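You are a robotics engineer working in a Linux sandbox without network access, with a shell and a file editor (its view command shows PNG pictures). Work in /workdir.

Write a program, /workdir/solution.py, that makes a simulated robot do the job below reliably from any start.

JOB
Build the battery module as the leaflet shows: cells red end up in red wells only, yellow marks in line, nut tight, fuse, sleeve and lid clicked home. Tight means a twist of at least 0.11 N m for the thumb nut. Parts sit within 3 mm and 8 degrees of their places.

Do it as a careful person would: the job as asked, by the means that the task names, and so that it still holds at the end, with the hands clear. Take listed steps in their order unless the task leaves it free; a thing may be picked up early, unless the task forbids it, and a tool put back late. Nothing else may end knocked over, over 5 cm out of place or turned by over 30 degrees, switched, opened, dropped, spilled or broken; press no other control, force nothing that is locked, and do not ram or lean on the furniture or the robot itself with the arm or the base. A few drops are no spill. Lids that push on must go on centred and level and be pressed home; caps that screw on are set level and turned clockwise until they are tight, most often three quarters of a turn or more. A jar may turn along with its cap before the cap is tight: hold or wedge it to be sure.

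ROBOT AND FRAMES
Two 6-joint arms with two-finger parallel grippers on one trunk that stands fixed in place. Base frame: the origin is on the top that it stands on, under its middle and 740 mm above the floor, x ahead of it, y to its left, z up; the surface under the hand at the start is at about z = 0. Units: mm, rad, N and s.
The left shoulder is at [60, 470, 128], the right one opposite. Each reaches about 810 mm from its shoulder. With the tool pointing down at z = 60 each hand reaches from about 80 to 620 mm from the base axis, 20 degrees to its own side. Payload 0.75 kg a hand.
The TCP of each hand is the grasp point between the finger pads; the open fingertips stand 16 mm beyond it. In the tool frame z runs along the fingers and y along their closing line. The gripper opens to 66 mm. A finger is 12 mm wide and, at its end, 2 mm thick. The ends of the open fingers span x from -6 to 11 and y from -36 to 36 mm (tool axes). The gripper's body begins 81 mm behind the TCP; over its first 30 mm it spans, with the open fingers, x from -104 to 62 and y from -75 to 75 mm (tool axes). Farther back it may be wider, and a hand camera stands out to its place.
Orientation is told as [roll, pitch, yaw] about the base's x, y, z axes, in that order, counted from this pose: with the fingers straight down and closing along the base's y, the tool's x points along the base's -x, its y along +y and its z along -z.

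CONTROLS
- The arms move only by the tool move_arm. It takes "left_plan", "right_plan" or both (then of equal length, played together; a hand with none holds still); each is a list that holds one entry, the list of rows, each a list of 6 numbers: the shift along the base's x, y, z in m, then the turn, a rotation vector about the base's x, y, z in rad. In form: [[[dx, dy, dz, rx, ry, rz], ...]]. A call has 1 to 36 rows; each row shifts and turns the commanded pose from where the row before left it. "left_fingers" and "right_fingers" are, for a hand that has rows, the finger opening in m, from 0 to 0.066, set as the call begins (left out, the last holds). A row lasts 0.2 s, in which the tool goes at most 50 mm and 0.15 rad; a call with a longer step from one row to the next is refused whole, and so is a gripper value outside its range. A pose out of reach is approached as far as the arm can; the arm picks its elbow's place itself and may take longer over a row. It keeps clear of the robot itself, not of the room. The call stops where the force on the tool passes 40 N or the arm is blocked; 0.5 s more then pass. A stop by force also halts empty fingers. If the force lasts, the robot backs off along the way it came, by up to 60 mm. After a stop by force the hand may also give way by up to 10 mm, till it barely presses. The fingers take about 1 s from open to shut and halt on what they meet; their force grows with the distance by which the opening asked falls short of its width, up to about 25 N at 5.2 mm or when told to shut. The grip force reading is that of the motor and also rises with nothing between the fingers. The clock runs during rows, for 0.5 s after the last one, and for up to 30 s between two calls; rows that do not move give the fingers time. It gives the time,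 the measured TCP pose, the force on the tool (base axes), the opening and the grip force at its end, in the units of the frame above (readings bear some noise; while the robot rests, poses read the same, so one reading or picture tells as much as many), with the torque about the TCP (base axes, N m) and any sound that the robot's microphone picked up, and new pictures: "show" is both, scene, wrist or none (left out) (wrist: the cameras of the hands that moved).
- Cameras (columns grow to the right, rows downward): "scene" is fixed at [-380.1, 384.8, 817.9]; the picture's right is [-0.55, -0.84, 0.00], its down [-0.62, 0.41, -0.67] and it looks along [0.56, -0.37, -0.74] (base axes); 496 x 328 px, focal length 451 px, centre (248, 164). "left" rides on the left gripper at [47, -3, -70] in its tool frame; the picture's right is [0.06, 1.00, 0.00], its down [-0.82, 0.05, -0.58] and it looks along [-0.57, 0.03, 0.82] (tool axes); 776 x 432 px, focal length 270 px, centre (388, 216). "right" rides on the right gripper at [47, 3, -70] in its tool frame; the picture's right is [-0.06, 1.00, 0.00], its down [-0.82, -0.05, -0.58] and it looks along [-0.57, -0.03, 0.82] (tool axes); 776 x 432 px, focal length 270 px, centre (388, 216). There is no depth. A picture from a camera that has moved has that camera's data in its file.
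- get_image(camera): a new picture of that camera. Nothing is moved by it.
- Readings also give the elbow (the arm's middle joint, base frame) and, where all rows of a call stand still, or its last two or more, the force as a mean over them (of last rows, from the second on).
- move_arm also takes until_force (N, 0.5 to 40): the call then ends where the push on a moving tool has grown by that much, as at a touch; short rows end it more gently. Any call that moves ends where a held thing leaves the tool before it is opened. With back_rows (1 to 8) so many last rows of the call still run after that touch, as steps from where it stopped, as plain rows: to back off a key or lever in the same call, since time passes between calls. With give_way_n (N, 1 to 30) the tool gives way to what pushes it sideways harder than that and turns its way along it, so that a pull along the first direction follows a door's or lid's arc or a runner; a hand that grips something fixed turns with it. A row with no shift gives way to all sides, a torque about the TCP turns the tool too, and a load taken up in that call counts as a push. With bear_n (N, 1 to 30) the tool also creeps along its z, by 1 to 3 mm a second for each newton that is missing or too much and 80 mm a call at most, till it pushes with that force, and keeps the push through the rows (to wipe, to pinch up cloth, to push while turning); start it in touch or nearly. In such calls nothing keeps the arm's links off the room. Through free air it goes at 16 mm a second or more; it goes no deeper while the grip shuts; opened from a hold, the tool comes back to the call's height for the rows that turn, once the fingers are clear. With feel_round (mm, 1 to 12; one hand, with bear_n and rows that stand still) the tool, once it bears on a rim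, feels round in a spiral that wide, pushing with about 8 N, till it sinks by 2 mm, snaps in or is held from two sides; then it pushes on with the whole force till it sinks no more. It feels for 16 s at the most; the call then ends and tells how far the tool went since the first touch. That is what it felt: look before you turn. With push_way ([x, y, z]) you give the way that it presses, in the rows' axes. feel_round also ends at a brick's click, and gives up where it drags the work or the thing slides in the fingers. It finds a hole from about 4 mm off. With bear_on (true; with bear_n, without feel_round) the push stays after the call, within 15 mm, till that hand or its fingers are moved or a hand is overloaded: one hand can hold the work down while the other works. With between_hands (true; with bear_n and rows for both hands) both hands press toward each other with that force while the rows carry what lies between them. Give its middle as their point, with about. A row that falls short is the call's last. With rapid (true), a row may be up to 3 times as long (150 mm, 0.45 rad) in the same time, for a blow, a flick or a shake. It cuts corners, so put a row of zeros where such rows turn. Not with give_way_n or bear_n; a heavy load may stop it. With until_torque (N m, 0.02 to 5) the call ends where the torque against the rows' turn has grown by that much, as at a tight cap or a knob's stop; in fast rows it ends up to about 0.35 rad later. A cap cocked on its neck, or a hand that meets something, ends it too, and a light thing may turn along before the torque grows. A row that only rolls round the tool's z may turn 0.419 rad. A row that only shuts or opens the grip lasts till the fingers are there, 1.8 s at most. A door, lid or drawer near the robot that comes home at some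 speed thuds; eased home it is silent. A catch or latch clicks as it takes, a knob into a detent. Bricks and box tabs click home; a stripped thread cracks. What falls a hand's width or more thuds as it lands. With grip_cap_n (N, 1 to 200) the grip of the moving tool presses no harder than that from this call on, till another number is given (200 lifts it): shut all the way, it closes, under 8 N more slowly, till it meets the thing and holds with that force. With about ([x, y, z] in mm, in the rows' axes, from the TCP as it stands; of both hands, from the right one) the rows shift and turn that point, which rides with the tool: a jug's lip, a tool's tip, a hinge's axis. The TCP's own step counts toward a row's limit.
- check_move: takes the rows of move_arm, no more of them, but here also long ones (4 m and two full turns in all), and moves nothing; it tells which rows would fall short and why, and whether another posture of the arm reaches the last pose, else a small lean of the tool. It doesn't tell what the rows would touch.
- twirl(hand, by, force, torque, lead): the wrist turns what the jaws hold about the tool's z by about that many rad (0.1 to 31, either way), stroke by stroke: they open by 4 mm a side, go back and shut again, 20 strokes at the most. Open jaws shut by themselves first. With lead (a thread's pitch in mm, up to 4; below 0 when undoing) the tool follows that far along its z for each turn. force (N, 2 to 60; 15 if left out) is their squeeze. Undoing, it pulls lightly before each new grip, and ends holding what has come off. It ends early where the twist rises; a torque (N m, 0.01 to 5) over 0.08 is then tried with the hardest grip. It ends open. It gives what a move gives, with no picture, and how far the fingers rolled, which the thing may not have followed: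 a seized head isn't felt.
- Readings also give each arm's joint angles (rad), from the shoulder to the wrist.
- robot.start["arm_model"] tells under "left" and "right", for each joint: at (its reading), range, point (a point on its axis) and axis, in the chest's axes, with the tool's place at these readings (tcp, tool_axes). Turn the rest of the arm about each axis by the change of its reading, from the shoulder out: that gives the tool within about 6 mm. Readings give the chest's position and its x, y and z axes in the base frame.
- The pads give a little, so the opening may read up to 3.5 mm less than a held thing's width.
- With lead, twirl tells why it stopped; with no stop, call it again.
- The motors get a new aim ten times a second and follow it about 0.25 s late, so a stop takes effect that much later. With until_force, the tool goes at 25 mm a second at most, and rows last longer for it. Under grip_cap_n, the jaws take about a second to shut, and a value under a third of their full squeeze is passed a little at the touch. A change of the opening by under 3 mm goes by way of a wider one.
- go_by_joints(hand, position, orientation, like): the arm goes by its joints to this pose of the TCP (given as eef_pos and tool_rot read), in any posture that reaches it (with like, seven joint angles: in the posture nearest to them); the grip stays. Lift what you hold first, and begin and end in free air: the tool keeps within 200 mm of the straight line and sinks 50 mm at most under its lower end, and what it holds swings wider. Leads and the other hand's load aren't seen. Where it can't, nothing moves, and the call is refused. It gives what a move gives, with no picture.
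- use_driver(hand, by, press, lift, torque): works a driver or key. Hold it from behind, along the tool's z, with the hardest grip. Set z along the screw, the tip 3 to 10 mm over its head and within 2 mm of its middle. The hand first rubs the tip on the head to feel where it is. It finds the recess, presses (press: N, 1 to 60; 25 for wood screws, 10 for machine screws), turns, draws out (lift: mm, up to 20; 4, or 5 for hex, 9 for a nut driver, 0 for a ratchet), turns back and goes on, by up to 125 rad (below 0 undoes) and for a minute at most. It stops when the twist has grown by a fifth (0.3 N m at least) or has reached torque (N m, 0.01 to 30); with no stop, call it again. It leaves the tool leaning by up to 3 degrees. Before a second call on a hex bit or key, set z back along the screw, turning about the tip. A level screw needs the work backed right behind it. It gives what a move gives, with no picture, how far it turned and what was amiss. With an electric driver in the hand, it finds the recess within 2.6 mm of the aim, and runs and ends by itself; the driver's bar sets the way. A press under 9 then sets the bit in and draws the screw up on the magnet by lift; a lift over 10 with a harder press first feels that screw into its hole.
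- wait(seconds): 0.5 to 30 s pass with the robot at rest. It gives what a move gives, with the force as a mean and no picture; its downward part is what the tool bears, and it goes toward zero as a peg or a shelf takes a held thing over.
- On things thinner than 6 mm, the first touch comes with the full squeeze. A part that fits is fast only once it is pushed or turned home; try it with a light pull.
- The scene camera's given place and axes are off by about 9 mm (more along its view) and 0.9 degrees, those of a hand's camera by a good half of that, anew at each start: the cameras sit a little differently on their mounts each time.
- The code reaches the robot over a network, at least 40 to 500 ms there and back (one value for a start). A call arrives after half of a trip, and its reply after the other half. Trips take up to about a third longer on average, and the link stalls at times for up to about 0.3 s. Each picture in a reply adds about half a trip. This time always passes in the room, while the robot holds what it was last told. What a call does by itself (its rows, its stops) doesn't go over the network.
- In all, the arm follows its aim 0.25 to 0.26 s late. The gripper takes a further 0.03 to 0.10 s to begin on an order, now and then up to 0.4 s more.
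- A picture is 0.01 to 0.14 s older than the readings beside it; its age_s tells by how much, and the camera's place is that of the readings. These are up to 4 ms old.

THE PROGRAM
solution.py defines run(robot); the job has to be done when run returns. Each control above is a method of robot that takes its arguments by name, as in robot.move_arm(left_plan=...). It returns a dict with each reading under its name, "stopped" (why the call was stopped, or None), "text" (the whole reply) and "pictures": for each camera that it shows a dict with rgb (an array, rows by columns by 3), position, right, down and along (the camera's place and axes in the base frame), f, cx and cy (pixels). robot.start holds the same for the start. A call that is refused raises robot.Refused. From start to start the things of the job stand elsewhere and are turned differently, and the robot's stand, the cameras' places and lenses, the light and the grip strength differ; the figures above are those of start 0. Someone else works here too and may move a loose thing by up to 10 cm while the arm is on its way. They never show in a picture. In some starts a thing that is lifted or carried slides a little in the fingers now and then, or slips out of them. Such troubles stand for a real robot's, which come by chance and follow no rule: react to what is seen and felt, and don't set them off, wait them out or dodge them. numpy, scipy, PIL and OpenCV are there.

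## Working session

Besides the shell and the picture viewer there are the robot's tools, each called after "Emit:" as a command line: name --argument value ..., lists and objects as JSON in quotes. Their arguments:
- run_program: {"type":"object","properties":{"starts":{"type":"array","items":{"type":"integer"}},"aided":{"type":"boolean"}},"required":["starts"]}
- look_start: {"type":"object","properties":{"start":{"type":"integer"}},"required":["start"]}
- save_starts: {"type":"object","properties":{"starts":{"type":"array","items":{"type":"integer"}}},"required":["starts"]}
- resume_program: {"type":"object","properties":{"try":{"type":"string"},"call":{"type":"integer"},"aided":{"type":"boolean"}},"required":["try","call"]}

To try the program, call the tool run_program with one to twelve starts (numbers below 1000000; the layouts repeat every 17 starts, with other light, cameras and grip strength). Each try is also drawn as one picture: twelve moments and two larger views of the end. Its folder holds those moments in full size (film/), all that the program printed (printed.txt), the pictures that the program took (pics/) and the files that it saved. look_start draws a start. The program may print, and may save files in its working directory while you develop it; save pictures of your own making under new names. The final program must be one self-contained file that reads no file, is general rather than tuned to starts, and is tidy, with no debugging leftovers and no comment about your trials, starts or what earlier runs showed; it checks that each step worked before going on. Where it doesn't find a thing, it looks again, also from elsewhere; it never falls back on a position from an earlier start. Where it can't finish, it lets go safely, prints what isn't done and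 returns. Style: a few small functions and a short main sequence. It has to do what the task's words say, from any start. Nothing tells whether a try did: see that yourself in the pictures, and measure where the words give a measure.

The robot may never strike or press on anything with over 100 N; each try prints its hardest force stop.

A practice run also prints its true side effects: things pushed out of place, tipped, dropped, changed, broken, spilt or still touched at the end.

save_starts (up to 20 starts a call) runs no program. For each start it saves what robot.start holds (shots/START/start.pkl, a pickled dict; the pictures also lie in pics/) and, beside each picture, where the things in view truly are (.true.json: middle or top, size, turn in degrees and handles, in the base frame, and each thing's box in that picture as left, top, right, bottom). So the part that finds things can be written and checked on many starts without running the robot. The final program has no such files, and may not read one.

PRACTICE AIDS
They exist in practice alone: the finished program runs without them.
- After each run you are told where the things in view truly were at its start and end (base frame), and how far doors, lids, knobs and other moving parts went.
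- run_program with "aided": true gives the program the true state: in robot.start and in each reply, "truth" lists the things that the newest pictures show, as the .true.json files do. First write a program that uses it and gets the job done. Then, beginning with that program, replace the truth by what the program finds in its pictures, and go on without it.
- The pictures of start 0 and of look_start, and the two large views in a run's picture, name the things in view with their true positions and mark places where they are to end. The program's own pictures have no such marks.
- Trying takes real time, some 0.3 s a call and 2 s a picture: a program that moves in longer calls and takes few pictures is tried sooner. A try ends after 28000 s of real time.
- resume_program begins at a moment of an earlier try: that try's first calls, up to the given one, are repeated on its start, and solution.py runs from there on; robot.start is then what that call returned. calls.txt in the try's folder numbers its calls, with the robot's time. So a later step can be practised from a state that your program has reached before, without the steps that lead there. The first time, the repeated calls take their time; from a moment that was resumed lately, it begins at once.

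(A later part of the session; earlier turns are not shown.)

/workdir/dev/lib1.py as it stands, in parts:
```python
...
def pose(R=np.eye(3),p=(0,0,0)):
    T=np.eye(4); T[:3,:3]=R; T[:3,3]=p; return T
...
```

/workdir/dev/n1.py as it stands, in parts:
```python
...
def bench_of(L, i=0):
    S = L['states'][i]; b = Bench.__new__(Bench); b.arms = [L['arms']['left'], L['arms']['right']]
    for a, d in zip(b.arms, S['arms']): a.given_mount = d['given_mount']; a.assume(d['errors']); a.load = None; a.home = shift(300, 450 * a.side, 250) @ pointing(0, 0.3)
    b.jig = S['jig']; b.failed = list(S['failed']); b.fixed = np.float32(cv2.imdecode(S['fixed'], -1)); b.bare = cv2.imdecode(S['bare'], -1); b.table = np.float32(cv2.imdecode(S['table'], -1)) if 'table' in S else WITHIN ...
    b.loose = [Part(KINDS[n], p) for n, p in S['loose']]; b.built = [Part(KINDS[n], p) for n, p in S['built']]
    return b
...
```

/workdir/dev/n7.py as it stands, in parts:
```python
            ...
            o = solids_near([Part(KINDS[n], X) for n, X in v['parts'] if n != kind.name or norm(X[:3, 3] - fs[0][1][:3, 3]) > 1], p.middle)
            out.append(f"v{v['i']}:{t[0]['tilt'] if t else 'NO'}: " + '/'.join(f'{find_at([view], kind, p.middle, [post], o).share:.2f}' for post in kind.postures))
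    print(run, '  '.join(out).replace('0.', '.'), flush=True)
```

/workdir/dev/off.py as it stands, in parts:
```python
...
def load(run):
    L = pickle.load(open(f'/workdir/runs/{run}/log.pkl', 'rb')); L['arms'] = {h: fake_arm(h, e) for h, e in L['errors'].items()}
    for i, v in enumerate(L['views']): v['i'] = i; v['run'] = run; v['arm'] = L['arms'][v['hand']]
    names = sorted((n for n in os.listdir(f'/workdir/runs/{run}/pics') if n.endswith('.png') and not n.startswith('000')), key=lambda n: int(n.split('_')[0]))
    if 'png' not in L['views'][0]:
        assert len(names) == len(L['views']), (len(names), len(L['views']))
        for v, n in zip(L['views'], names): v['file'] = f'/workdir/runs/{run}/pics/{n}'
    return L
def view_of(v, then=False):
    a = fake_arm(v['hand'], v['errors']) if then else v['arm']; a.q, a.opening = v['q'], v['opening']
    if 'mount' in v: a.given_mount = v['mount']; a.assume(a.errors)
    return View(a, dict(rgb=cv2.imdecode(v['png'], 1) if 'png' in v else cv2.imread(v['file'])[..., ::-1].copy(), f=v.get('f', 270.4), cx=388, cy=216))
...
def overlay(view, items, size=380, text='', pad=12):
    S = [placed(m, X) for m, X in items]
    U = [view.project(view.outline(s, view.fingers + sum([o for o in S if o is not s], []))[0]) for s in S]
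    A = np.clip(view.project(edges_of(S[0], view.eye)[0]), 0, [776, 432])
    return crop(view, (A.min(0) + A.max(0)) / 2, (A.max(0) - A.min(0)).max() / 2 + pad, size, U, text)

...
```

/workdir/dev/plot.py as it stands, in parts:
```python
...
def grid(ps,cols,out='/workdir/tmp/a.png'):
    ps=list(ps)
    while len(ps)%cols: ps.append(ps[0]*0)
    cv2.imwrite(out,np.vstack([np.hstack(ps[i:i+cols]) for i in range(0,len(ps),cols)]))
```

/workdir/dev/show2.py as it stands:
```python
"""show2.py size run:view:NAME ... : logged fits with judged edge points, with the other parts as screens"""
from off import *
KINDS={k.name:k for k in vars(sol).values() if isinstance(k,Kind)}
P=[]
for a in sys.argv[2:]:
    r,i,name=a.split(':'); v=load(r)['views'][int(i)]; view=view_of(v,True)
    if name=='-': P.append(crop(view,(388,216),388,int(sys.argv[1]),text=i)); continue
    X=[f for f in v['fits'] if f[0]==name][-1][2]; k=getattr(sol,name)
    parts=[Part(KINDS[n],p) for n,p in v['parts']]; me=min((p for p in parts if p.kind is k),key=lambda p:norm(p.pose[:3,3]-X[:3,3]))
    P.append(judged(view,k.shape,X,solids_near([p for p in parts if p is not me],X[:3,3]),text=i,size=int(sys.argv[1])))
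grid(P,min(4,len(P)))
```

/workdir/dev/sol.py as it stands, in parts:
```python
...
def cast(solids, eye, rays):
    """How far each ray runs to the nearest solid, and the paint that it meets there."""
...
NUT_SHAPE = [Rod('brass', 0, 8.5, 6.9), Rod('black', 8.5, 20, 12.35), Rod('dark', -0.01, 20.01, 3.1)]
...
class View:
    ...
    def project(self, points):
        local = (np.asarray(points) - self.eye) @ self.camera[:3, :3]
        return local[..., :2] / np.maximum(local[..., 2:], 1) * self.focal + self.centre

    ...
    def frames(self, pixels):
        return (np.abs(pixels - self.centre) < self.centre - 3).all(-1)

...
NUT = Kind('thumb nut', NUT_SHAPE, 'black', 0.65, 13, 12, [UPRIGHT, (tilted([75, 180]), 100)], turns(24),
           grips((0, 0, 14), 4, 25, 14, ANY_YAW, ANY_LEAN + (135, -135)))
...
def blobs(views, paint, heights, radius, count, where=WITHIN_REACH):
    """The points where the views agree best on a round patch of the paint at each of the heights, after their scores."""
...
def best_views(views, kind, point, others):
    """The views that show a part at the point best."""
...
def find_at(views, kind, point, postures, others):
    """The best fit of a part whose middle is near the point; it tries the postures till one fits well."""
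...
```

```bash
cd /workdir && awk '/== step 13/{p=1} p' runs/052_start64/notes.txt | grep -v 'fit JIG' | cut -c1-140 | head -44; grep -E 'SURVEY' runs/052_start64/notes.txt | cut -c1-200;  awk '/== step 12/{p=1} /== step 13/{p=0} p' runs/052_start64/notes.txt | tail -16 | cut -c1-130
```

```text
== step 13 sleeve 623
PLAN 623 0.8 0s right sleeve build [ 310. -150.  131.   -0.  -15.   58.] [196.   7. 156.  -0. -15.  75.]
  624 r travel     [ 309.9 -150.5  173.4   -0.8  -15.3   58.5] F [4.3 6.3 0.9] w 50.2  
    v127 fit SLEEVE 0.05 n7 [ 347.3 -170.7    0.6    0.3   -0.4  -17.4] d [ 0.4  0.3  0.2 -0.  -0.7  0. ]
TROUBLE 625 the sleeve is not where it was
PLAN 625 1.3 0s right sleeve build [ 285. -134.  129.    0.  -15.  -67.] [276. -15. 156.  -0. -15.  75.]
  626 r travel     [ 285.8 -134.8  171.1   -0.6  -15.   -66.8] F [-3.  -8.2 -3.8] w 50.2  
    v128 fit SLEEVE 0.83 n95 [ 326.4 -118.8   -2.7    0.6    0.5 -142. ] d [-1.4  1.2 -1.1 10.2  5.6  3.1]
  628 r take_hold  [ 287.5 -133.6  148.4    0.1  -15.   -66.5] F [0.5 1.9 4.3] w 19.0  
    v129 fit SLEEVE 0.74 n67 [ 326.5 -118.8   -2.7    0.4    0.3 -142. ] d [-0.2  0.1 -0.1 -2.8 -2.8  0.1]
  630 r glide      [ 285.7 -132.6  140.4    0.1  -15.1  -66.6] F [1.3 1.5 3.5] w 19.0  
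  631 r glide      [ 286.2 -131.9  131.8    0.2  -15.   -66.3] F [-0.4  1.3  3.3] w 19.0  
  632 r glide      [ 286.2 -132.4  127.7    0.1  -15.1  -66.2] F [-0.4  1.   3.7] w 19.0  
  633 r grip       [ 286.3 -132.7  127.6    0.1  -15.1  -66.2] F [0.8 2.3 4.4] w 2.7  
  634 r lift       [ 286.  -133.4  153.4   -1.2  -16.3  -66.5] F [-1.1 -3.  -5. ] w 2.7  
  636 r travel     [276.2 -15.4 292.9  -0.7 -14.5  75.1] F [ 9.3 17.2  8.9] w 2.7  
  637 l travel     [131.6 163.4 184.2   0.4 -45.2 -58.2] F [-0.8 -2.9  1.3] w 66.1  
  638 l travel     [136.5 162.4 189.5   0.2 -45.8 -58.2] F [-1.3 -0.5 -5. ] w 66.1  
    v131 fit SLEEVE 0.54 n64 [234.2  -8.3 166.1  -2.   -0.8   0.8] d [ -3.6  -4.6   4.3 -25.4  -4.4  16.5]
    v131 fit SLEEVE 0.93 n94 [233.6  -6.4 165.7  -1.    0.5  49.4] d [ 1.   1.7 -0.3 15.4 -8.1  9.4]
    v131 fit PLATE 0.59 n101 [234.   -0.6  84.9  -0.1  -0.3  -1.1] d [ -1.5   0.5  -0.   -0.2   0.1 -14.3]
  640 r line_up    [261.4 -33.6 285.6  -1.1 -14.8  41.5] F [ 6.9 14.3  6.5] w 2.7  
  641 r line_up    [253.3 -41.9 284.6  -0.9 -15.   25. ] F [ 5.7 13.8  6.9] w 2.7  
    v132 fit SLEEVE 0.54 n67 [233.   -4.7 156.6  -0.4  -0.2  -0.7] d [-1.2 -1.2 -0.7  9.7 -2.7  1.1]
    v132 fit SLEEVE 0.82 n65 [232.8  -4.6 156.5  -0.3   0.2  51.2] d [-0.   0.1 -0.1  2.6  0.3 15.1]
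    v132 fit PLATE 0.53 n92 [233.8  -0.9  84.8  -0.1  -0.3  -1.3] d [ 0.1 -0.3 -0.  -0.   0.  -2.4]
  643 r line_up    [229.3 -42.3 284.4  -1.7 -14.8  -9.1] F [-1.1 -8.  -5.5] w 2.7  
  644 r line_up    [216.4 -42.1 286.4  -1.2 -15.  -27. ] F [ -2.7 -16.6 -10.8] w 2.7  
    v133 fit SLEEVE 0.54 n65 [231.   -5.2 158.   -0.5   0.2  -0.9] d [-2.  -1.6 -0.2  1.3 -1.9  0.5]
    v133 fit SLEEVE 0.80 n82 [230.9  -5.4 158.   -0.4   0.6  49.5] d [ -0.2  -0.    0.   -3.6   1.2 -11.7]
    v133 fit PLATE 0.54 n92 [234.1  -0.9  84.9  -0.2  -0.3  -1. ] d [ 0.   0.1 -0.  -0.1 -0.   4.5]
  646 r line_up    [203.2 -24.8 275.5   2.8 -11.3 -60.9] F [ -2.  -10.1  -3.1] w 2.7  
  647 r line_up    [194.2 -19.1 265.3   2.3  -8.9 -76.9] F [-1.3  0.9 -0.1] w 2.7  
    v134 fit SLEEVE 0.80 n97 [238.7 -12.2 138.9  -2.8  -3.1   0. ] d [   2.8  -21.1    0.6 -160.8  -29.4   -2.7]
    v134 fit SLEEVE 0.91 n126 [238.6 -11.8 138.8  -1.2  -3.7 -21.2] d [-0.2  0.3 -0.1  5.6  2.8 -2.7]
    v134 fit PLATE 0.13 n22 [233.9  -2.6  84.8  -0.2  -0.3  -0.9] d [-0.1 -1.7  0.   0.1  0.2  2.2]
TROUBLE 648 the link plate is not seen at its place
  649 r grip       [194.6 -18.  263.2   2.3  -8.8 -76.9] F [ 1.8 10.5  4.4] w 2.7  
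  650 r lift       [193.1 -24.1 278.    2.2  -8.7 -77.2] F [-2.2 -7.9 -5.5] w 2.7  {'right hand out of reach, approached as far as the arm c
TROUBLE 650 right hand out of reach, approached as far as the arm can
  651 r grip       [193.2 -24.  278.    2.2  -8.7 -77.3] F [-2.5 -8.2 -5.5] w 2.7  
  652 r lift       [192.9 -24.8 274.9   2.2  -9.  -77.1] F [1.6 8.3 0.3] w 2.7  {'right hand out of reach, approached as far as the arm can'
TROUBLE 652 right hand out of reach, approached as far as the arm can
  653 r grip       [192.9 -24.9 275.2   2.2  -9.  -77.1] F [2.1 8.6 0.7] w 2.7  
SURVEY v8..29 147 s sle(346,-171,67) cel(308,296,44/180) cel(307,196,44/180) cel(307,246,44/180) cel(255,246,43) cel(256,196,42) cel(181,85,34) cel(163,185,35) pla(377,49,11) boa(113,-37,8) lid(449,-3
  610 r glide      [237.9 -36.2 154.5   0.1 -30.5  91.2] F [4.2 5.4 7.1] w 12.9  
  611 r glide      [237.7 -36.7 154.4  -0.  -30.5  91.2] F [4.  6.5 4.9] w 12.9  
  612 r glide      [237.6 -36.9 154.3  -0.  -30.7  91.2] F [4.5 7.5 6.1] w 12.9  
  613 r glide      [237.3 -37.  153.9  -0.2 -30.8  91.1] F [4.6 5.7 7.9] w 12.9  
  614 r glide      [237.2 -36.9 153.9  -0.1 -30.9  91.1] F [3.3 4.1 6.5] w 12.9  
  615 r glide      [237.2 -36.8 153.6  -0.2 -31.   91.1] F [4.1 5.6 7.5] w 12.9  
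  616 r glide      [237.5 -36.9 152.9  -0.2 -31.2  90.9] F [3.  4.7 8.8] w 12.9  
  617 r bear       [236.5 -37.4 152.7  -0.1 -31.1  90.9] F [1.  0.7 7.9] w 12.9  
  618 r bear       [236.  -39.2 149.8  -0.4 -30.6  91.3] F [3.  0.5 8.9] w 12.9  {'heard': 'snap'}
  619 r bear       [235.8 -39.2 149.7  -0.5 -30.5  91.4] F [ 0.6 -0.9  5.8] w 12.9  
   level -0.5 offset [0 0] miss [-1.2 -2.2] True
  620 r ease       [235.1 -39.5 149.7  -0.2 -30.3  91.3] F [-1.7 -4.8  1.4] w 12.9  
  621 r grip       [234.5 -40.  149.5  -0.2 -30.1  91.3] F [-1.2 -2.1 -1. ] w 20.9  
  622 r let_go     [230.7 -42.1 162.    0.9 -28.7  91. ] F [ 1.1 -0.9 -5.4] w 20.9  
  623 r let_go     [231.3 -41.  188.5   1.  -28.7  91.2] F [ 0.5 -2.4 -5.3] w 66.1  
truth [([233.0, -30.0, 148.0], -89.0, 1, [135.0, 160.0])]
```

```bash
cd /workdir/dev && python show2.py 250 052_start64:131:SLEEVE 052_start64:132:SLEEVE 052_start64:133:SLEEVE 052_start64:134:SLEEVE;  python - <<'EOF'
import pickle
L = pickle.load(open('/workdir/runs/052_start64/log.pkl', 'rb'))
for i in range(127, 135): print(i, [(t['centre'], t['yaw'], t['tilt']) for t in L['views'][i]['truth'] if t['name'] in ('module sleeve', 'link plate')])
EOF
```

```text
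127 [([234.0, -2.0, 110.0], -92.0, 0), ([323.0, -119.0, 68.0], -104.0, 0)]
128 [([234.0, -2.0, 110.0], -92.0, 0), ([323.0, -119.0, 68.0], -104.0, 0)]
129 [([234.0, -2.0, 110.0], -92.0, 0), ([323.0, -119.0, 68.0], -104.0, 0)]
130 [([234.0, -2.0, 110.0], -92.0, 0), ([321.0, -119.0, 93.0], -101.0, 1)]
131 [([234.0, -2.0, 110.0], -92.0, 0), ([233.0, -7.0, 233.0], 41.0, 1)]
132 [([234.0, -2.0, 110.0], -92.0, 0), ([233.0, -6.0, 224.0], -9.0, 1)]
133 [([234.0, -2.0, 110.0], -92.0, 0), ([231.0, -7.0, 225.0], -61.0, 1)]
134 [([231.0, -8.0, 114.0], -94.0, 10), ([235.0, -10.0, 206.0], -111.0, 4)]
```

View /workdir/tmp/a.png

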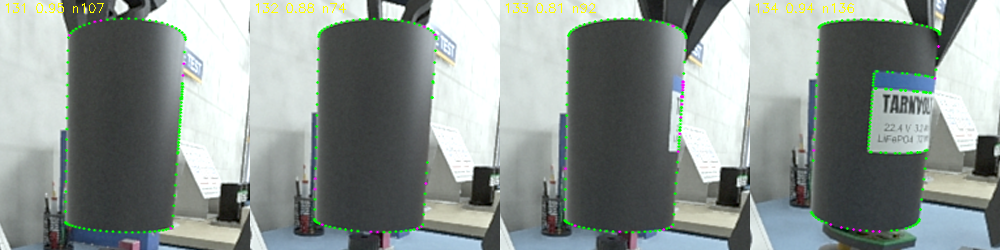

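```bash
cd /workdir/dev && python - <<'EOF'
import pickle
for r in (70, 74, 71):
    L = pickle.load(open(f'/workdir/runs/052_start{r}/log.pkl', 'rb')); print(r)
    V = [(i, v) for i, v in enumerate(L['views']) if v['tag'] == '13']
    for i, v in V[3:(16 if r == 70 else 14)]: print(i, v['call'], *[(*map(int, t['centre']), int(t['yaw']), t['tilt']) for t in v['truth'] if t['name'] in ('module sleeve', 'link plate', 'module foot')])
EOF
for r in 70 74; do awk '/== step 13/{p=1} p' ../runs/052_start$r/notes.txt | grep -E 'level|PLAN' | head -12 | cut -c1-130; done
```

```text
70
137 705 (285, 51, 110, -91, 0) (283, 49, 238, -87, 1) (280, 50, 31, -90, 0)
138 707 (285, 51, 110, -91, 0) (290, 49, 233, -92, 0) (280, 50, 31, -90, 0)
139 713 (285, 51, 110, -91, 0) (285, 48, 196, -91, 1) (280, 50, 31, -90, 0)
140 726 (285, 51, 110, -91, 0) (285, 51, 129, -92, 1) (280, 50, 31, -90, 0)
141 728 (285, 51, 110, -91, 0) (285, 54, 124, -91, 0) (280, 50, 31, -90, 0)
142 733 (285, 50, 110, -90, 0) (286, 50, 106, -91, 1) (280, 50, 31, -90, 0)
143 755 (286, 51, 110, -90, 0) (287, 52, 116, -92, 2) (281, 50, 31, -90, 0)
144 760 (285, 49, 110, -90, 0) (285, 48, 106, -91, 2) (281, 50, 31, -90, 0)
145 780 (286, 51, 110, -90, 0) (287, 52, 120, -91, 1) (281, 50, 31, -90, 0)
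146 785 (286, 49, 110, -90, 0) (286, 48, 106, -91, 1) (281, 50, 31, -90, 0)
147 806 (286, 50, 110, -91, 0) (287, 52, 120, -90, 1) (281, 50, 31, -91, 0)
148 812 (286, 49, 110, -91, 0) (285, 48, 106, -90, 1) (281, 50, 31, -91, 0)
149 831 (285, 50, 110, -91, 0) (286, 51, 118, -91, 2) (280, 50, 31, -91, 0)
74
129 661 (284, 0, 110, -92, 0) (280, -5, 231, -96, 1)
130 663 (284, 0, 110, -92, 0) (282, -1, 221, -91, 1)
131 665 (284, 0, 110, -92, 0) (284, 0, 222, -93, 1)
132 670 (284, 0, 110, -92, 0) (283, -2, 196, -94, 1)
133 684 (284, 0, 110, -92, 0) (283, -1, 129, -94, 1) (280, 0, 31, -91, 0)
134 686 (284, 0, 110, -92, 0) (282, -1, 119, -92, 1) (280, 0, 31, -91, 0)
135 690 (284, -1, 110, -92, 0) (283, -3, 105, -92, 1) (280, 0, 31, -91, 0)
136 710 (284, 1, 110, -90, 0) (284, 3, 117, -92, 2) (280, 0, 31, -90, 0)
137 712 (284, 1, 110, -90, 0) (283, 2, 118, -96, 3) (280, 0, 31, -90, 0)
138 714 (283, 2, 110, -91, 1) (283, 4, 119, -97, 5) (280, 0, 31, -90, 0)
139 717 (283, 6, 111, -92, 1) (283, 7, 115, -98, 5) (280, 0, 31, -90, 0)
71
127 643 (234, 0, 110, -92, 0) (235, -2, 233, -84, 1) (230, 0, 31, -91, 0)
128 645 (234, 0, 110, -92, 0) (237, -2, 224, -90, 1) (230, 0, 31, -91, 0)
129 651 (234, 0, 110, -92, 0) (234, -1, 195, -90, 1) (230, 0, 31, -91, 0)
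130 666 (234, 0, 110, -92, 0) (234, 0, 128, -90, 1) (230, 0, 31, -91, 0)
131 668 (234, 0, 110, -92, 0) (235, 0, 120, -90, 0) (230, 0, 31, -91, 0)
132 672 (234, 0, 110, -92, 0) (234, 0, 107, -90, 0) (230, 0, 31, -91, 0)
133 693 (234, -1, 110, -91, 0) (235, 0, 114, -91, 2) (230, 0, 31, -91, 0)
134 695 (234, -1, 110, -91, 0) (234, -3, 114, -90, 0) (230, 0, 31, -91, 0)
135 698 (234, -1, 110, -91, 0) (234, 0, 107, -90, 1) (230, 0, 31, -91, 0)
PLAN 691 4.1 0s right sleeve build [421. -94. 130.   1. -31.  79.] [324.  25. 156.  -0. -30.  60.]
   level 36.2 offset [0 0] miss [-2.1 -0.8] True
   level -0.3 offset [0 0] miss [ 1.2 -5.7] False
   level 0.7 offset [0 0] miss [-0.3 -3. ] False
   level -0.4 offset [1. 0.] miss [ 0.6 -3.6] False
   level 0.3 offset [-0.9  0.9] miss [-1.8 -3. ] False
   level 1.2 offset [ 0.1 -1.6] miss [-2.  -2.6] False
   level 7.1 offset [1.1 1.5] miss [ 1.6 -0.1] False
   level -0.3 offset [-2.1 -0.4] miss [ 0.6 -4.2] False
   level 0.4 offset [ 2.  -1.3] miss [-0.5 -2.7] False
   level -0.1 offset [-0.7  2.6] miss [ 0.3 -1.5] True
PLAN 949 2.7 0s right lid build [ 448. -210.   22.    0.  -15.  105.] [290.  48. 176.  -0. -15.  90.]
PLAN 646 0.9 0s right sleeve build [ 401. -100.  130.    0.  -15.   65.] [243.   5. 156.  -0. -15.  74.]
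   level 36.2 offset [0 0] miss [ 0.1 -0.1] True
   level -2.3 offset [0 0] miss [-1.9 -3.7] False
   level -6.7 offset [0 0] miss [-2.7 -3.4] False
   level -8.5 offset [1. 0.] miss [-2.8 -2.2] False
   level 0.9 offset [-0.9  0.9] miss [-1.5 -2.9] False
   level 5.9 offset [ 0.1 -1.6] miss [-0.8 -0.2] False
   level -2.9 offset [1.1 1.5] miss [-0.9  1.3] False
   level -8.4 offset [-2.1 -0.4] miss [ -0.2 -37.1] False
```

```bash
cd /workdir/dev && grep -E '^  (73[2-9]|74[0-9]|75[0-3]) ' ../runs/052_start70/notes.txt | cut -c1-100; grep -E '^  (69[1-9]|70[0-8]) ' ../runs/052_start74/notes.txt | cut -c1-100; for r in 023 024 025 026 027 028; do cat ../runs/${r}_*/notes.txt 2>/dev/null | awk '/== step/{s=$3} s==13 && /level/{printf "%s%s ", $2, substr($NF,1,1)}'; echo; done; sed -n '/^def lower/,/^def insert/p' ../tmp/src_025/90_building.py;  sed -n '/^def lower/,/^def insert/p' ../runs/028_start55/solution.py | head -22
```

```text
  732 r glide      [323.4  23.5 165.9  -0.9 -31.2  56. ] F [5.1 7.8 1.4] w 3.4  
  734 r glide      [321.7  22.4 162.9  -1.  -30.8  56.1] F [ 6.7 12.6 -0.1] w 3.4  
  735 r glide      [321.5  23.1 162.5  -0.8 -31.1  56. ] F [ 3.7 10.   0.9] w 3.4  
  736 r glide      [321.1  22.6 160.1  -0.8 -31.   56.2] F [ 4.5 10.6  1.4] w 3.4  
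  737 r glide      [321.2  22.5 157.9  -0.7 -31.2  56.1] F [3.  8.2 0.8] w 3.4  
  738 r glide      [321.6  22.3 156.3  -0.7 -31.3  56.1] F [1.6 7.2 1.9] w 3.4  
  739 r glide      [321.4  22.2 154.5  -0.6 -31.4  56.2] F [2.5 7.6 2.4] w 3.4  
  740 r bear       [321.6  22.  153.5  -0.6 -31.4  56.2] F [2.2 7.7 2.7] w 3.4  
  741 r bear       [321.9  20.8 152.6  -0.8 -31.2  56.2] F [1.6 3.7 4. ] w 3.4  
  742 r bear       [322.2  20.3 152.5  -0.8 -31.2  56.1] F [1.7 4.1 5. ] w 3.4  
  743 r bear       [323.   19.7 152.6  -0.7 -31.   56. ] F [1.2 3.9 6.3] w 3.4  
  744 r bear       [323.4  19.2 152.6  -0.5 -31.   55.8] F [ 4.1 11.  10.7] w 3.4  
  745 r bear       [323.3  17.6 152.3  -0.8 -30.6  56. ] F [1.1 1.4 8.9] w 3.2  
  746 r bear       [323.4  17.2 152.2  -0.9 -30.6  56. ] F [ 3.2  5.7 14.8] w 3.2  
  747 r bear       [323.7  16.3 152.3  -1.1 -30.5  55.9] F [-0.8 -1.8 13.2] w 3.2  
  748 r bear       [324.1  15.8 152.2  -0.8 -30.4  55.7] F [ 1.7  2.4 15.9] w 3.2  
  749 r bear       [324.2  15.4 152.5  -0.8 -30.3  55.7] F [ 5.3 12.1 20. ] w 3.2  
  750 r bear       [324.3  14.6 152.3  -0.8 -30.2  55.7] F [ 1.8  2.1 19.4] w 3.2  
  751 r bear       [324.4  13.9 152.1  -1.  -30.   55.7] F [ 3.2  4.7 21.4] w 3.2  
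  752 r bear       [323.   16.5 152.7  -0.5 -30.6  55.7] F [-2.1 -3.7 -0.3] w 3.2  
  753 r insert     [322.5  16.7 155.4  -0.5 -30.3  55.7] F [-4.  -7.3 -5.5] w 3.2  
  691 r glide      [241.    0.8 164.3  -0.9 -17.9  78.6] F [ 4.2 10.2  2. ] w 2.5  
  692 r glide      [241.1   0.6 162.3  -0.9 -18.   78.6] F [ 3.7 11.1  2.1] w 2.5  
  693 r glide      [240.7   0.4 161.5  -0.9 -18.   78.6] F [ 2.8 10.5  0.6] w 2.5  
  694 r glide      [241.    0.2 160.   -0.9 -18.   78.5] F [ 3.6 10.9  1.1] w 2.5  
  695 r bear       [240.4   0.1 158.5  -0.8 -18.2  78.6] F [ 3.2 12.6  3.4] w 2.5  
  696 r bear       [239.6  -1.3 158.2  -0.7 -17.8  78.8] F [0.9 5.7 1. ] w 2.5  
  697 r bear       [239.6  -1.6 158.1  -0.6 -17.7  79. ] F [0.8 5.7 3.2] w 2.5  
  698 r bear       [239.4  -1.9 157.2  -0.6 -17.6  79. ] F [1.4 7.2 3.6] w 2.5  
  699 r bear       [239.1  -3.8 155.7  -0.6 -17.   79. ] F [0.2 2.6 2. ] w 2.5  
  700 r bear       [238.9  -3.9 155.3  -0.6 -16.9  79. ] F [1.  3.4 4.5] w 2.5  
  701 r bear       [238.7  -3.9 155.2  -0.6 -16.9  79. ] F [-1.5  1.   5.7] w 2.5  
  702 r bear       [238.1  -4.2 155.1  -0.6 -16.9  79. ] F [1.2 6.5 9.8] w 2.5  
  703 r bear       [237.7  -4.3 155.   -0.5 -16.8  79. ] F [-1.7 -0.7  8.5] w 2.5  
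  704 r bear       [237.3  -4.5 154.9  -0.3 -16.7  79. ] F [ 0.5  5.  11.2] w 2.5  
  705 r bear       [237.   -4.5 154.8  -0.5 -16.7  79.1] F [ 1.1  7.2 15.6] w 2.5  
  706 r bear       [236.8  -4.6 154.8  -0.5 -16.6  79.1] F [ 1.9 10.4 18.5] w 2.5  
  707 r bear       [239.   -3.5 155.6  -0.7 -17.1  79.1] F [ 0.9  1.4 -1. ] w 2.5  
  708 r insert     [239.   -3.9 159.5  -0.6 -16.9  79.1] F [-0.7 -1.5 -5.8] w 2.5  

34.80 0.70 36.00 -0.00 97.80 36.60 0.10 34.40 0.20 
35.50 -0.90 36.70 -0.30 34.90 -0.10 36.60 -0.20 35.10 -0.10 107.60 108.80 109.40 74.80 102.70 108.40 103.60 105.90 103.10 104.40 102.70 108.40 102.30 103.90 105.80 103.30 104.30 104.00 108.80 105.70 107.50 107.40 110.50 105.70 103.20 36.30 0.00 35.40 0.60 
36.1T -0.1T 122.6F 35.2T 0.3T 35.3T 0.4T 35.2T 0.1T 
115.0F 114.3F 122.0F 112.6F 119.4F 120.1F 129.0F 127.5F 124.2F 122.8F 36.1T -0.6T 36.2T 0.2T 36.3T 0.2T 35.1T 0.5T 34.9T 0.9T 34.7T 0.4T 35.5T 0.2T 130.5F 128.5F 97.2F 36.0T 0.1T 125.2F 120.8F 121.5F 133.5F 141.0F 152.7F 146.2F 151.9F 145.9F 136.0F 98.3F 36.7T 0.1T 97.8F 98.4F 98.0F 97.8F 98.4F 98.4F 97.5F 98.6F 36.5T 7.8F 7.7F 8.0F 8.3F 8.8F 8.1F -0.1T 35.4T 0.5T 35.5T -0.3T 
74.0F 69.7F 35.5T 0.2T 35.9T 0.2T 35.8T -0.0T 35.9T -0.1T 35.6T 0.2T 36.1T -0.2T 35.3T 1.0T 35.7T 0.9T 35.3T 0.1T 36.6T -0.4T 36.0T 1.0T 
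def lower(arm, step, seat, stop):
    """Lowers the held part through the mouth of its place, and tells how far above its seat it ends."""
    clicks = arm.clicks
    glide(arm, seat + (step.entry - 4) * UP, 2.5)
    if arm.tool[2, 3] - seat[2] < step.entry - 2 and arm.clicks == clicks:
        if step.kind is BOARD:
            glide(arm, seat + 3 * UP)
            if arm.tool[2, 3] - seat[2] > 5:
                arm.wiggle(0.09)
        glide(arm, seat + stop * UP, *((7, 0.5) if step.kind is SLEEVE else (5, 0)), TOUCH + 4)
    return arm.tool[2, 3] - seat[2]


def insert(bench, arm, step, stop=-4.0):
def lower(arm, step, seat, stop):
    """Lowers the held part to stop mm above its seat, or presses it till it clicks; tells whether it got there."""
    def level():
        return arm.tool[2, 3] - seat[2]

    clicks = arm.clicks
    glide(arm, seat + (step.entry - 4) * UP, 2.5, force=TOUCH + 4 * step.clicks)
    if level() < step.entry - 1.5 and arm.clicks == clicks:
        if step.kind is BOARD:
            glide(arm, seat + 3 * UP)
            if level() > 5:
                arm.wiggle(0.09)
        if step.clicks:
            glide(arm, seat - 7 * UP, 4, 0.5, PRESS)
        else:
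            glide(arm, seat + stop * UP, *((7, 0.5) if step.kind is SLEEVE else (5, 0)), TOUCH + 4)
    return arm.clicks > clicks if step.clicks else level() < max(stop, 0) + 3.8


def insert(bench, arm, step, stop=-4.0):
def lower(arm, step, seat, stop):
    ok = _lower(arm, step, seat, stop); f = sys._getframe(1).f_locals
```

```bash
cd /workdir/dev && grep -E 'v1(29|3[0-9]) fit (SLEEVE|FOOT|JIG)' ../runs/052_start74/notes.txt | cut -c1-130 | awk '!/SLEEVE/ || ++n%2==0' | tail -24; python show2.py 250 052_start74:130:SLEEVE 052_start74:135:SLEEVE 052_start74:136:SLEEVE 052_start74:138:SLEEVE
```

```text
    v131 fit JIG 0.82 n148 [284.3  -1.8  -0.4  -0.    0.1  -0.3] d [ 0.5  1.2 -0.4 -0.7  2.2  1.8]
    v132 fit SLEEVE 0.79 n79 [283.4  -2.8 129.6   0.8  -0.6  -3. ] d [-0.  -0.1  0.  -1.1 -0.  -0.8]
    v132 fit JIG 0.84 n152 [284.6  -1.8  -0.5  -0.    0.1  -0.3] d [ 0.8  1.2 -0.5 -0.4  1.7  3.2]
    v133 fit SLEEVE 0.89 n84 [283.5  -1.2  62.3  -0.2  -0.9  -2.6] d [-0.   0.1  0.3 -7.6  1.3  5. ]
    v133 fit JIG 0.82 n148 [284.4  -1.8  -0.5  -0.    0.1  -0.3] d [ 0.7  1.2 -0.5 -0.6  1.6  2.8]
    v133 fit FOOT 0.80 n78 [283.3  -2.1  -0.7  -0.1  -0.1  -1.1] d [-1.5  0.  -0.  -0.1 -0.1 -2.1]
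    v134 fit SLEEVE 0.87 n81 [282.4  -1.6  51.3   1.   -0.7  -1.3] d [ 0.   0.  -0.  -0.3  0.1 -4.5]
    v134 fit JIG 0.91 n156 [284.6  -1.9  -0.7  -0.1   0.1  -0.2] d [ 0.8  1.1 -0.7 -1.5  1.2  3.9]
    v134 fit FOOT 0.76 n55 [283.5  -3.1  -0.8  -0.1  -0.1  -1.5] d [ 0.1 -0.9  0.   0.2 -0.1 -8.2]
    v135 fit SLEEVE 0.83 n67 [283.7  -2.3  33.6   4.7   0.3  -1. ] d [-0.2  0.7 -3.5 60.7 17.5 14.3]
    v135 fit JIG 0.86 n151 [284.5  -1.7  -0.5  -0.1   0.   -0.2] d [ 0.7  1.3 -0.5 -1.3  0.7  3.8]
    v135 fit FOOT 0.76 n35 [283.5  -3.   -0.6  -0.1  -0.1  -1.6] d [ 0.1 -0.1  0.   0.  -0.  -1. ]
    v136 fit SLEEVE 0.80 n82 [287.3  -3.9  45.    1.1  -0.9   1.7] d [ 0.3  0.8  0.1  7.5 -3.8  3.9]
    v136 fit JIG 0.87 n157 [284.4  -1.5  -0.2  -0.    0.1  -0.3] d [ 0.6  1.5 -0.2 -0.8  1.7  2.1]
    v136 fit FOOT 0.69 n44 [283.6  -3.   -0.4  -0.1  -0.1  -1.9] d [ 0.3 -0.2  0.   0.1 -0.1 -4.8]
    v137 fit SLEEVE 0.73 n69 [286.   -5.   44.4   2.2  -0.9  -1.1] d [ 0.2  0.3  0.   3.3 -1.2  6.2]
    v137 fit JIG 0.86 n158 [284.4  -1.5  -0.2  -0.1   0.1  -0.3] d [ 0.6  1.5 -0.2 -0.9  1.8  2. ]
    v137 fit FOOT 0.69 n46 [283.6  -3.   -0.3  -0.1  -0.1  -2. ] d [-0.  -0.  -0.   0.1 -0.1 -0.6]
    v138 fit SLEEVE 0.73 n67 [286.3  -6.2  43.7   2.7  -0.6  -1.8] d [ 0.1 -0.2 -0.1 -0.5 -1.8  2.5]
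    v138 fit JIG 0.87 n160 [284.4  -1.4  -0.2  -0.1   0.1  -0.3] d [ 0.6  1.5 -0.2 -1.   1.7  2.2]
    v138 fit FOOT 0.70 n48 [283.5  -2.9  -0.3  -0.1  -0.1  -1.8] d [-0.   0.1 -0.   0.1 -0.1  3.4]
    v139 fit SLEEVE 0.64 n56 [286.5  -1.9  38.5   4.5  -1.1  -2.5] d [ 0.   0.2  0.   1.9 -6.4 10.2]
    v139 fit JIG 0.85 n153 [284.3  -1.4  -0.2  -0.1   0.1  -0.3] d [ 0.6  1.5 -0.2 -1.3  1.3  2.1]
    v139 fit FOOT 0.71 n39 [283.7  -2.7  -0.3  -0.1  -0.1  -1.8] d [ 0.1  0.2 -0.  -0.  -0.  -1. ]
```

View /workdir/tmp/a.png

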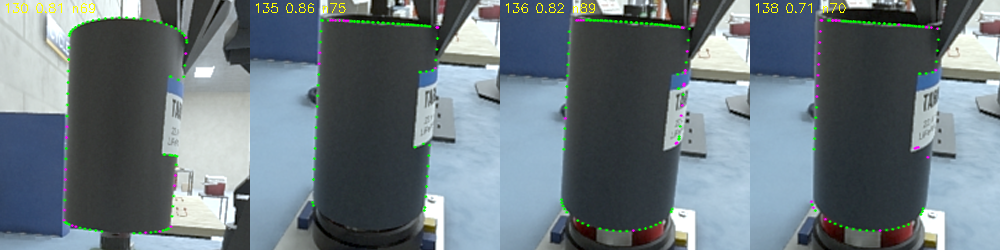

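```bash
cd /workdir && sed -n '/^def scatter/,/^$/p' src/10_geometry.py; sed -n '/def scores/,/def favours/p;/^def fit_shape/,$p' src/30_vision.py; cat dev/n4.py | cut -c1-200; sed -n '/def route/,$p' src/45_ways.py
```

```text
def scatter(frame, reach, count=1500):
    """Moves that fill a range evenly; its reach is in mm and mrad of the frame's axes."""
    steps = np.zeros((count, 6))
    steps[:, np.nonzero(reach)[0]] = 2 * qmc.Halton(np.count_nonzero(reach), scramble=False).random(count) - 1
    steps *= reach * MILLI
    moves = np.tile(np.eye(4), (count, 1, 1))
    moves[:, :3, 3], moves[:, :3, :3] = steps[:, :3], Rotation.from_rotvec(steps[:, 3:]).as_matrix()
    return frame @ moves @ inv(frame)

    def scores(self, solids, moves, others, blur):
        """How well the solids' edges match the picture after each of the moves, give or take blur pixels."""
        points, normals, paints = self.outline(solids, self.fingers + list(others))
        if len(points) < 6:
            return np.zeros(len(moves))
        some = np.linspace(0, len(points) - 1, min(len(points), 64)).astype(int)
        points, aside = points[some], normals[some] @ self.camera[:3, :2].T
        aside *= (points - self.eye) @ self.camera[:3, 2:3] * blur / self.focal
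        spots = self.project(np.inner([points - aside, points + aside], moves[:, :3, :3]) + moves[:, :3, 3])
        sides = tint([self.colours(side) for side in spots])
        return np.where(self.frames(spots[0]), edge_likeness(sides, paints[:, some]), 0.2).mean(0)

    def favours(self, solids, others):
def fit_shape(views, shape, guess, spread, others=(), reaches=(6, 3, 2, 2)):
    """The shape's pose; spread tells how far off the guess may be, in mm and mrad of its own axes."""
    pose, trust = guess, np.diag(1 / (spread * MILLI) ** 2)
    for reach in reaches:
        matches = [view.match(shape, pose, others, reach) for view in views]
        for turn in range(5):
            misses, slopes, found = map(np.concatenate, zip(*(view.misses(pose, *match)
                                                             for view, match in zip(views, matches))))
            weights = found / (1 + (misses / max(0.6, reach / 2 / (1 + turn))) ** 2) ** 2
            information = slopes.T @ (weights[:, None] * slopes) + trust
            pull = slopes.T @ (weights * misses) - trust @ between(guess, pose)
            pose = nudge(pose, np.linalg.solve(information, pull))
    count = (found & (np.abs(misses) < 0.8 + 0.2 * len(views))).sum()
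    return Fit(pose, count / (len(found) + 4), count, information)


def seek_shape(view, shape, guess, spread, moves, others=()):
    """The fit near the guess, or else a clearly better one after one of the moves."""
    near = fit_shape([view], shape, guess, spread, others)
    if near.share > 0.7:
        return near
    scores = view.scores(placed(shape, guess), moves, others, 2.5)
    fits = [fit_shape([view], shape, move @ guess, spread, others) for move in moves[np.argsort(-scores)[:3]]]
    return max((fit for fit in fits if fit.share > near.share + 0.14 and fit.count > near.count),
               key=lambda fit: fit.share, default=near)
"""n4.py RUN... : whole survey offline against truth"""
from n1 import *
for run in sys.argv[1:]:
    L = load(run); b = bench_of(L); b.failed = []; vs = [v for v in L['views'] if v['tag'] == 'cal']; V = [view_of(v) for v in vs]; T = truths(vs)
    _f = sol.find_at; F = []
    def spy(views, kind, point, postures, others):
        f = _f(views, kind, point, postures, others); F.append((kind, f, sys._getframe(1).f_locals.get('score', 0))); return f
    sol.turn_to_label = lambda *a: 0; sol.find_at = spy; t0 = time.time(); sol.survey(b, V); sol.find_at = _f; out = []
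    for name, kind in NAMES.items():
        tr = [t for t in T if t['name'] == name]; good, bad = [], []
        def match(p):
            for t in tr:
                d = p.middle - t['centre']; tilt = np.degrees(np.arccos(np.clip(p.pose[2, 2], -1, 1)))
                if norm(d[:2]) < 14 and abs(d[2]) < 20 and min(abs(tilt - t['tilt']), abs(180 - tilt - t['tilt']) if kind is PILLAR else 99) < 20: return True
        for k, f, s in F:
            if k is kind:
                chosen = any(p.pose is f.pose for p in b.loose); m = match(Part(kind, f.pose))
                if chosen and m: good.append((f.share, s))
                elif chosen: out.append(f'\n    FALSE {kind.name} {Part(kind, f.pose).middle} tilt {np.degrees(np.arccos(np.clip(f.pose[2, 2], -1, 1))):.0f} {f.share:.2f}+{s:.2f} true {[(t["centre"], 
                elif not any(p.covers(Part(kind, f.pose).middle) for p in b.loose if p.kind is kind) and not m: bad.append((f.share, s))
        out.append(f"{kind.name.split()[-1][:3]} " + ('%.2f+%.2f' % min(good) if good else '-') + (' (%.2f+%.2f)' % max(bad) if bad else '') + (f' MISSING{b.missing(kind)}' if b.missing(kind) else '')
    print(run, f'{time.time() - t0:.0f}s', ' '.join(out).replace('0.', '.'), flush=True)
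    def route(self, arm, goal, body):
        """Joint angles that lead up, across above all loose things, and down to the goal."""
        options = []
        for level in range(170, 430, 20):
            up, down = (arm.line(end, shift(z=max(0, level - end[2, 3])) @ end) for end in (arm.tool, goal))
            across = arm.swing(up[-1], down[-1])
            swept = np.vstack([carry(arm.tool_at(q), body) for q in np.linspace(up[-1], down[-1], 2 * len(across) + 1)])
            overlap = max(self.overlap(swept, 3), FLIGHT_LEVEL - swept[:, 2].min())
            options.append((overlap, [*up, *across, *down[-2::-1], arm.joints_near(goal)]))
            if overlap < 0:
                break
        return min(options, key=lambda option: option[0])[1]
```

```bash
cd /workdir/dev && cat > s4.py <<'EOF'
"""sleeve tilt estimate vs truth, per view"""
import pickle, sys, numpy as np
for run in sys.argv[1:]:
    L = pickle.load(open(f'/workdir/runs/{run}/log.pkl', 'rb')); out = []
    for i, v in enumerate(L['views']):
        f = [f for f in v['fits'] if f[0] == 'SLEEVE']; t = [t for t in v['truth'] or [] if t['name'] == 'module sleeve']
        if v['tag'] == '13' and len(v['fits']) > 3 and f and t:
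            out.append(f"{np.degrees(np.arccos(f[-1][2][2, 2])):.1f}/{t[0]['tilt']}({100 * f[-1][3]:.0f})")
    print(run[-2:], *out[:9])
EOF
python s4.py $(ls ../runs | grep -E '^(028|052)'); grep 'v135 fit SL' ../runs/052_start74/notes.txt
```

```text
52 1.1/1(93) 0.7/1(95) 0.8/1(89) 3.2/3(90) 0.2/1(92) 0.6/1(93) 11.6/12(90) 0.4/1(89) 0.4/1(89)
53 1.8/1(94) 1.1/1(95) 0.9/0(94) 0.8/1(90) 0.9/1(93) 0.9/1(93)
54 1.3/2(92) 0.6/1(93) 0.9/1(93) 1.0/1(89) 0.7/1(92) 0.7/1(85)
55 1.8/1(96) 1.1/1(93) 1.0/1(92) 0.2/0(91) 0.5/1(87) 0.3/0(84)
56
57 1.2/1(92) 1.3/1(95) 1.4/1(78) 0.4/0(84) 0.5/0(87) 0.4/1(86) 0.4/0(76)
58 0.5/1(87) 0.3/1(82) 0.4/1(88) 0.6/1(89) 0.4/0(90) 0.9/1(90)
59 1.3/1(96) 0.4/0(96) 0.6/0(95) 1.1/1(93) 0.3/1(93) 0.5/1(92)
60 0.7/1(94) 0.7/1(94) 0.9/1(88) 0.7/0(94) 0.5/0(92) 0.3/0(90)
61 0.5/0(96) 0.5/1(95) 0.6/1(91) 1.2/1(89) 0.5/1(95) 0.6/1(84)
62 1.0/1(85) 0.7/1(91) 0.8/1(91) 0.9/1(86) 0.7/1(93) 0.9/1(84)
63 0.6/1(92) 1.4/1(95) 1.4/1(91) 1.9/2(96) 0.9/1(90) 0.9/1(86)
64 1.1/1(93) 0.4/1(82) 0.7/1(80) 3.9/4(91)
65 1.5/1(90) 0.2/0(93) 0.3/0(90) 1.0/1(88) 0.6/0(92) 0.5/0(90)
66
67 1.1/1(94) 0.1/0(94) 0.0/0(94) 0.3/1(90) 0.3/0(94) 0.1/0(93)
68 0.5/1(92) 0.7/1(90) 2.1/2(94) 2.2/2(88) 0.8/0(89) 0.5/1(93)
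69
70 0.8/1(95) 0.2/0(95) 1.0/1(92) 1.2/1(89) 0.1/0(92) 0.8/1(94) 1.4/2(89) 2.0/2(88) 1.0/1(93)
71 1.2/1(93) 0.6/1(89) 0.7/1(92) 1.2/1(90) 0.4/0(94) 0.7/0(89) 2.3/2(92) 0.8/0(89) 1.2/1(88)
72 0.8/1(94) 0.5/0(93) 0.8/0(90) 0.0/0(92) 0.5/1(94) 0.4/0(85)
73 1.0/1(91) 0.5/1(90) 0.6/1(89) 0.7/0(86) 0.1/0(89) 1.0/1(86)
74 0.7/1(97) 0.9/1(77) 1.3/1(87) 1.0/1(79) 0.9/1(89) 1.2/1(87) 4.8/1(83) 1.5/2(80) 2.3/3(73)
75 0.4/0(96) 0.4/0(85) 0.6/0(91) 0.5/0(88) 0.5/0(93) 0.5/0(94)
    v135 fit SLEEVE 0.80 n61 [283.8  -3.1  37.    1.3  -0.7  -1.8] d [ 0.3  0.1 -0.4  1.2  0.8 -8.6]
    v135 fit SLEEVE 0.83 n67 [283.7  -2.3  33.6   4.7   0.3  -1. ] d [-0.2  0.7 -3.5 60.7 17.5 14.3]
```

```bash
cd /workdir/dev && grep -E 'SURVEY|PLAN|TROUBLE' ../runs/052_start66/notes.txt | awk 'NR==1 || NR>11' | sed -E 's/cel\([^)]*\) //g' | cut -c1-170; python - <<'EOF'
import pickle
L = pickle.load(open('/workdir/runs/052_start66/log.pkl', 'rb')); last = None
for i, v in enumerate(L['views']):
    t = [(t['centre'], t['tilt']) for t in v['truth'] if t['name'] == 'thumb nut']
    if t and t != last: print(i, v['call'], t); last = t
EOF
```

```text
SURVEY v8..28 151 s sle(462,-35,66) pla(278,-41,13) boa(315,-257,12) lid(464,-200,8) pil(354,21,6) pil(53,91,7) fus(365,-46,12)
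PLAN 409 5.4 1s right control board RELAY [ 316. -257.   21.    2.    6.   18.] [148. -68.  17.   0.  -0.  90.]
TROUBLE 421 stopped in row 8 (right hand): the held thing left the tool; the commanded pose is now the measured one
SURVEY v102..124 20 s sle(463,-35,67) boa(326,-280,8) lid(463,-200,9) nut(693,-376,11/76) fus(365,-46,11)
PLAN 469 5.4 1s right control board RELAY [ 326. -280.   17.    1.    0.  -14.] [224. -22.  17.   0.  -0. 120.]
PLAN 494 1.3 0s left control board build [224. -22.  18.   0.   0. -60.] [286. 100. 133.   0.  -0. -89.]
TROUBLE 530 no thumb nut can be taken
SURVEY v136..158 18 s sle(463,-35,67) lid(463,-200,9) nut(694,-381,12/78) fus(365,-47,11)
TROUBLE 577 no thumb nut can be taken
SURVEY v159..181 96 s sle(462,-35,67) lid(463,-200,9) nut(688,-378,15/76) fus(365,-47,10)
TROUBLE 624 no thumb nut can be taken
SURVEY v182..204 82 s sle(462,-35,68) lid(464,-200,9) nut(675,-381,51/64) fus(365,-47,10)
TROUBLE 671 no thumb nut can be taken
SURVEY v205..227 79 s sle(463,-36,66) lid(463,-200,9) nut(452,427,38/73) fus(365,-47,10)
TROUBLE 718 no thumb nut can be taken
SURVEY v228..250 82 s sle(462,-35,67) lid(464,-200,9) nut(690,-363,89/126) fus(365,-47,10)
TROUBLE 765 no thumb nut can be taken
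SURVEY v251..273 85 s sle(462,-35,67) lid(463,-200,9) nut(435,226,24/67) fus(365,-47,10)
TROUBLE 812 no thumb nut can be taken
SURVEY v274..296 77 s sle(463,-36,66) lid(463,-200,9) nut(-42,-389,67/156) fus(365,-47,10)
PLAN 859 12.1 5s right thumb nut RELAY [ -45. -385.   77.   -5.   22.  125.] [270. -80.  20.  -0. -45. 120.]
TROUBLE 862 the thumb nut is not where it was
PLAN 862 3.8 2s right thumb nut RELAY [ 189. -253.   35.    0.    0.   68.] [154. -46.  26.   0.  -0.  60.]
PLAN 886 0.2 0s left thumb nut build [154. -45.  27.   0.   1. -75.] [285.  98. 157.   0.  -0. -59.]
0 2 [([189.0, -250.0, 18.0], 0)]
127 480 [([188.0, -250.0, 18.0], 0)]
300 872 [([188.0, -251.0, 44.0], 1)]
301 874 [([150.0, -43.0, 48.0], 1)]
302 889 [([154.0, -43.0, 10.0], 0)]
304 898 [([154.0, -42.0, 32.0], 2)]
305 900 [([287.0, 103.0, 166.0], 1)]
306 902 [([287.0, 102.0, 160.0], 1)]
307 906 [([285.0, 98.0, 151.0], 2)]
```

```bash
cd /workdir/dev && cat n1.py | cut -c1-220; cat > s5.py <<'EOF'
from n1 import *
run = '052_start66'; L = load(run); b = bench_of(L); b.failed = []; vs = [v for v in L['views'] if v['tag'] == 'cal']; V = [view_of(v) for v in vs]
P = np.array([189, -250, 21.]); P[:2] += b.jig[:2, 3] - [285, 100]
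for h in ([17], [12]):
    print([(round(s, 2), *p[:2].astype(int).tolist()) for s, p in blobs(V, 'black', h, 12, 12, b.table)])
W = best_views(V, NUT, P, []); f = find_at(V, NUT, P - [0, 0, 4], NUT.postures, []); print(f.share, f.pose[:3, 3], [vs[V.index(w)]['i'] for w in W])
S = [(v, w) for v, w in zip(vs, V) if w.frames(w.project(P)) and cast(w.fingers, w.eye, (P - w.eye)[None])[0][0] > 1]
grid([overlay(w, [(NUT_SHAPE, f.pose)], 140, f"{v['i']}", 16) for v, w in S][:14], 7)
EOF
python s5.py | sed 's/np.float..//g'
```

```text
"""n1.py KIND RUN... : candidates of the survey for a kind against truth"""
from off import *
NAMES = {'battery cell': CELL, 'link plate': PLATE, 'contact pillar': PILLAR, 'control board': BOARD, 'thumb nut': NUT, 'pink fuse': FUSE, 'module sleeve': SLEEVE, 'module lid': LID}
def bench_of(L, i=0):
    S = L['states'][i]; b = Bench.__new__(Bench); b.arms = [L['arms']['left'], L['arms']['right']]
    for a, d in zip(b.arms, S['arms']): a.given_mount = d['given_mount']; a.assume(d['errors']); a.load = None; a.home = shift(300, 450 * a.side, 250) @ pointing(0, 0.3)
    b.jig = S['jig']; b.failed = list(S['failed']); b.fixed = np.float32(cv2.imdecode(S['fixed'], -1)); b.bare = cv2.imdecode(S['bare'], -1); b.table = np.float32(cv2.imdecode(S['table'], -1)) if 'table' in S else WITHIN
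    b.loose = [Part(KINDS[n], p) for n, p in S['loose']]; b.built = [Part(KINDS[n], p) for n, p in S['built']]
    return b
def truths(vs):
    U = []
    for v in vs:
        for t in v['truth'] or []:
            if not any(u['name'] == t['name'] and norm(np.subtract(u['centre'], t['centre'])) < 6 for u in U): U.append(t)
    return U
if __name__ == '__main__':
  kind = getattr(sol, sys.argv[1])
  for run in sys.argv[2:]:
    L = load(run); b = bench_of(L); vs = [v for v in L['views'] if v['tag'] == 'cal']; V = [view_of(v) for v in vs]; T = truths(vs)
    order = [SLEEVE, CELL, PLATE, BOARD, LID, NUT, PILLAR, FUSE]; names = [k.name for k in order]
    b.loose = [p for p in b.loose if names.index(p.kind.name) < names.index(kind.name)]
    tr = [t for t in T if NAMES.get(t['name']) is kind]; print(run, [(t['centre'], t['tilt']) for t in tr])
    _f = sol.find_at; P = []
    def spy(views, kind, point, postures, others):
        f = _f(views, kind, point, postures, others); bv = best_views(views, kind, point, others); p = Part(kind, f.pose)
        near = min(T, key=lambda t: norm(np.array(t['centre']) - p.middle))
        print('   seed', point, 'fit', p.middle, f'tilt {np.degrees(np.arccos(f.pose[2,2])):.0f} share {f.share:.2f} n {f.count}', 'fav', np.round([v.favours(p.solids, others) for v in bv], 2).tolist(), near['name'], rou
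        P.append(judged(bv[0], kind.shape, f.pose, others, 250))
        return f
    sol.find_at = spy
    _b = sol.blobs
    def bl(*a):
        for s, p in _b(*a): print(f'   score {s:.2f}', end=''); yield s, p
    sol.blobs = bl
    print('  ->', [p.middle for p in sol.find_parts(b, V, kind, False)]); sol.find_at = _f; sol.blobs = _b
    grid(P, 5)
[(0.51, 252, 82), (0.5, 258, 788), (0.47, 434, 122), (0.46, 248, 116), (0.44, 246, -258), (0.44, 350, 394), (0.44, 266, 64), (0.44, 678, -368), (0.43, 18, 384), (0.43, 464, -230), (0.42, 690, -338), (0.42, 362, 462)]
[(0.49, 258, 794), (0.46, 252, 82), (0.46, 696, -336), (0.45, 352, 398), (0.44, 268, 64), (0.43, 250, 116), (0.43, 354, 350), (0.43, 16, 382), (0.42, 246, -260), (0.42, 434, -206), (0.42, 464, -228), (0.41, 192, -236)]
0.943089430894309 [ 190.1 -253.4    8.6] [1, 3, 0]
```

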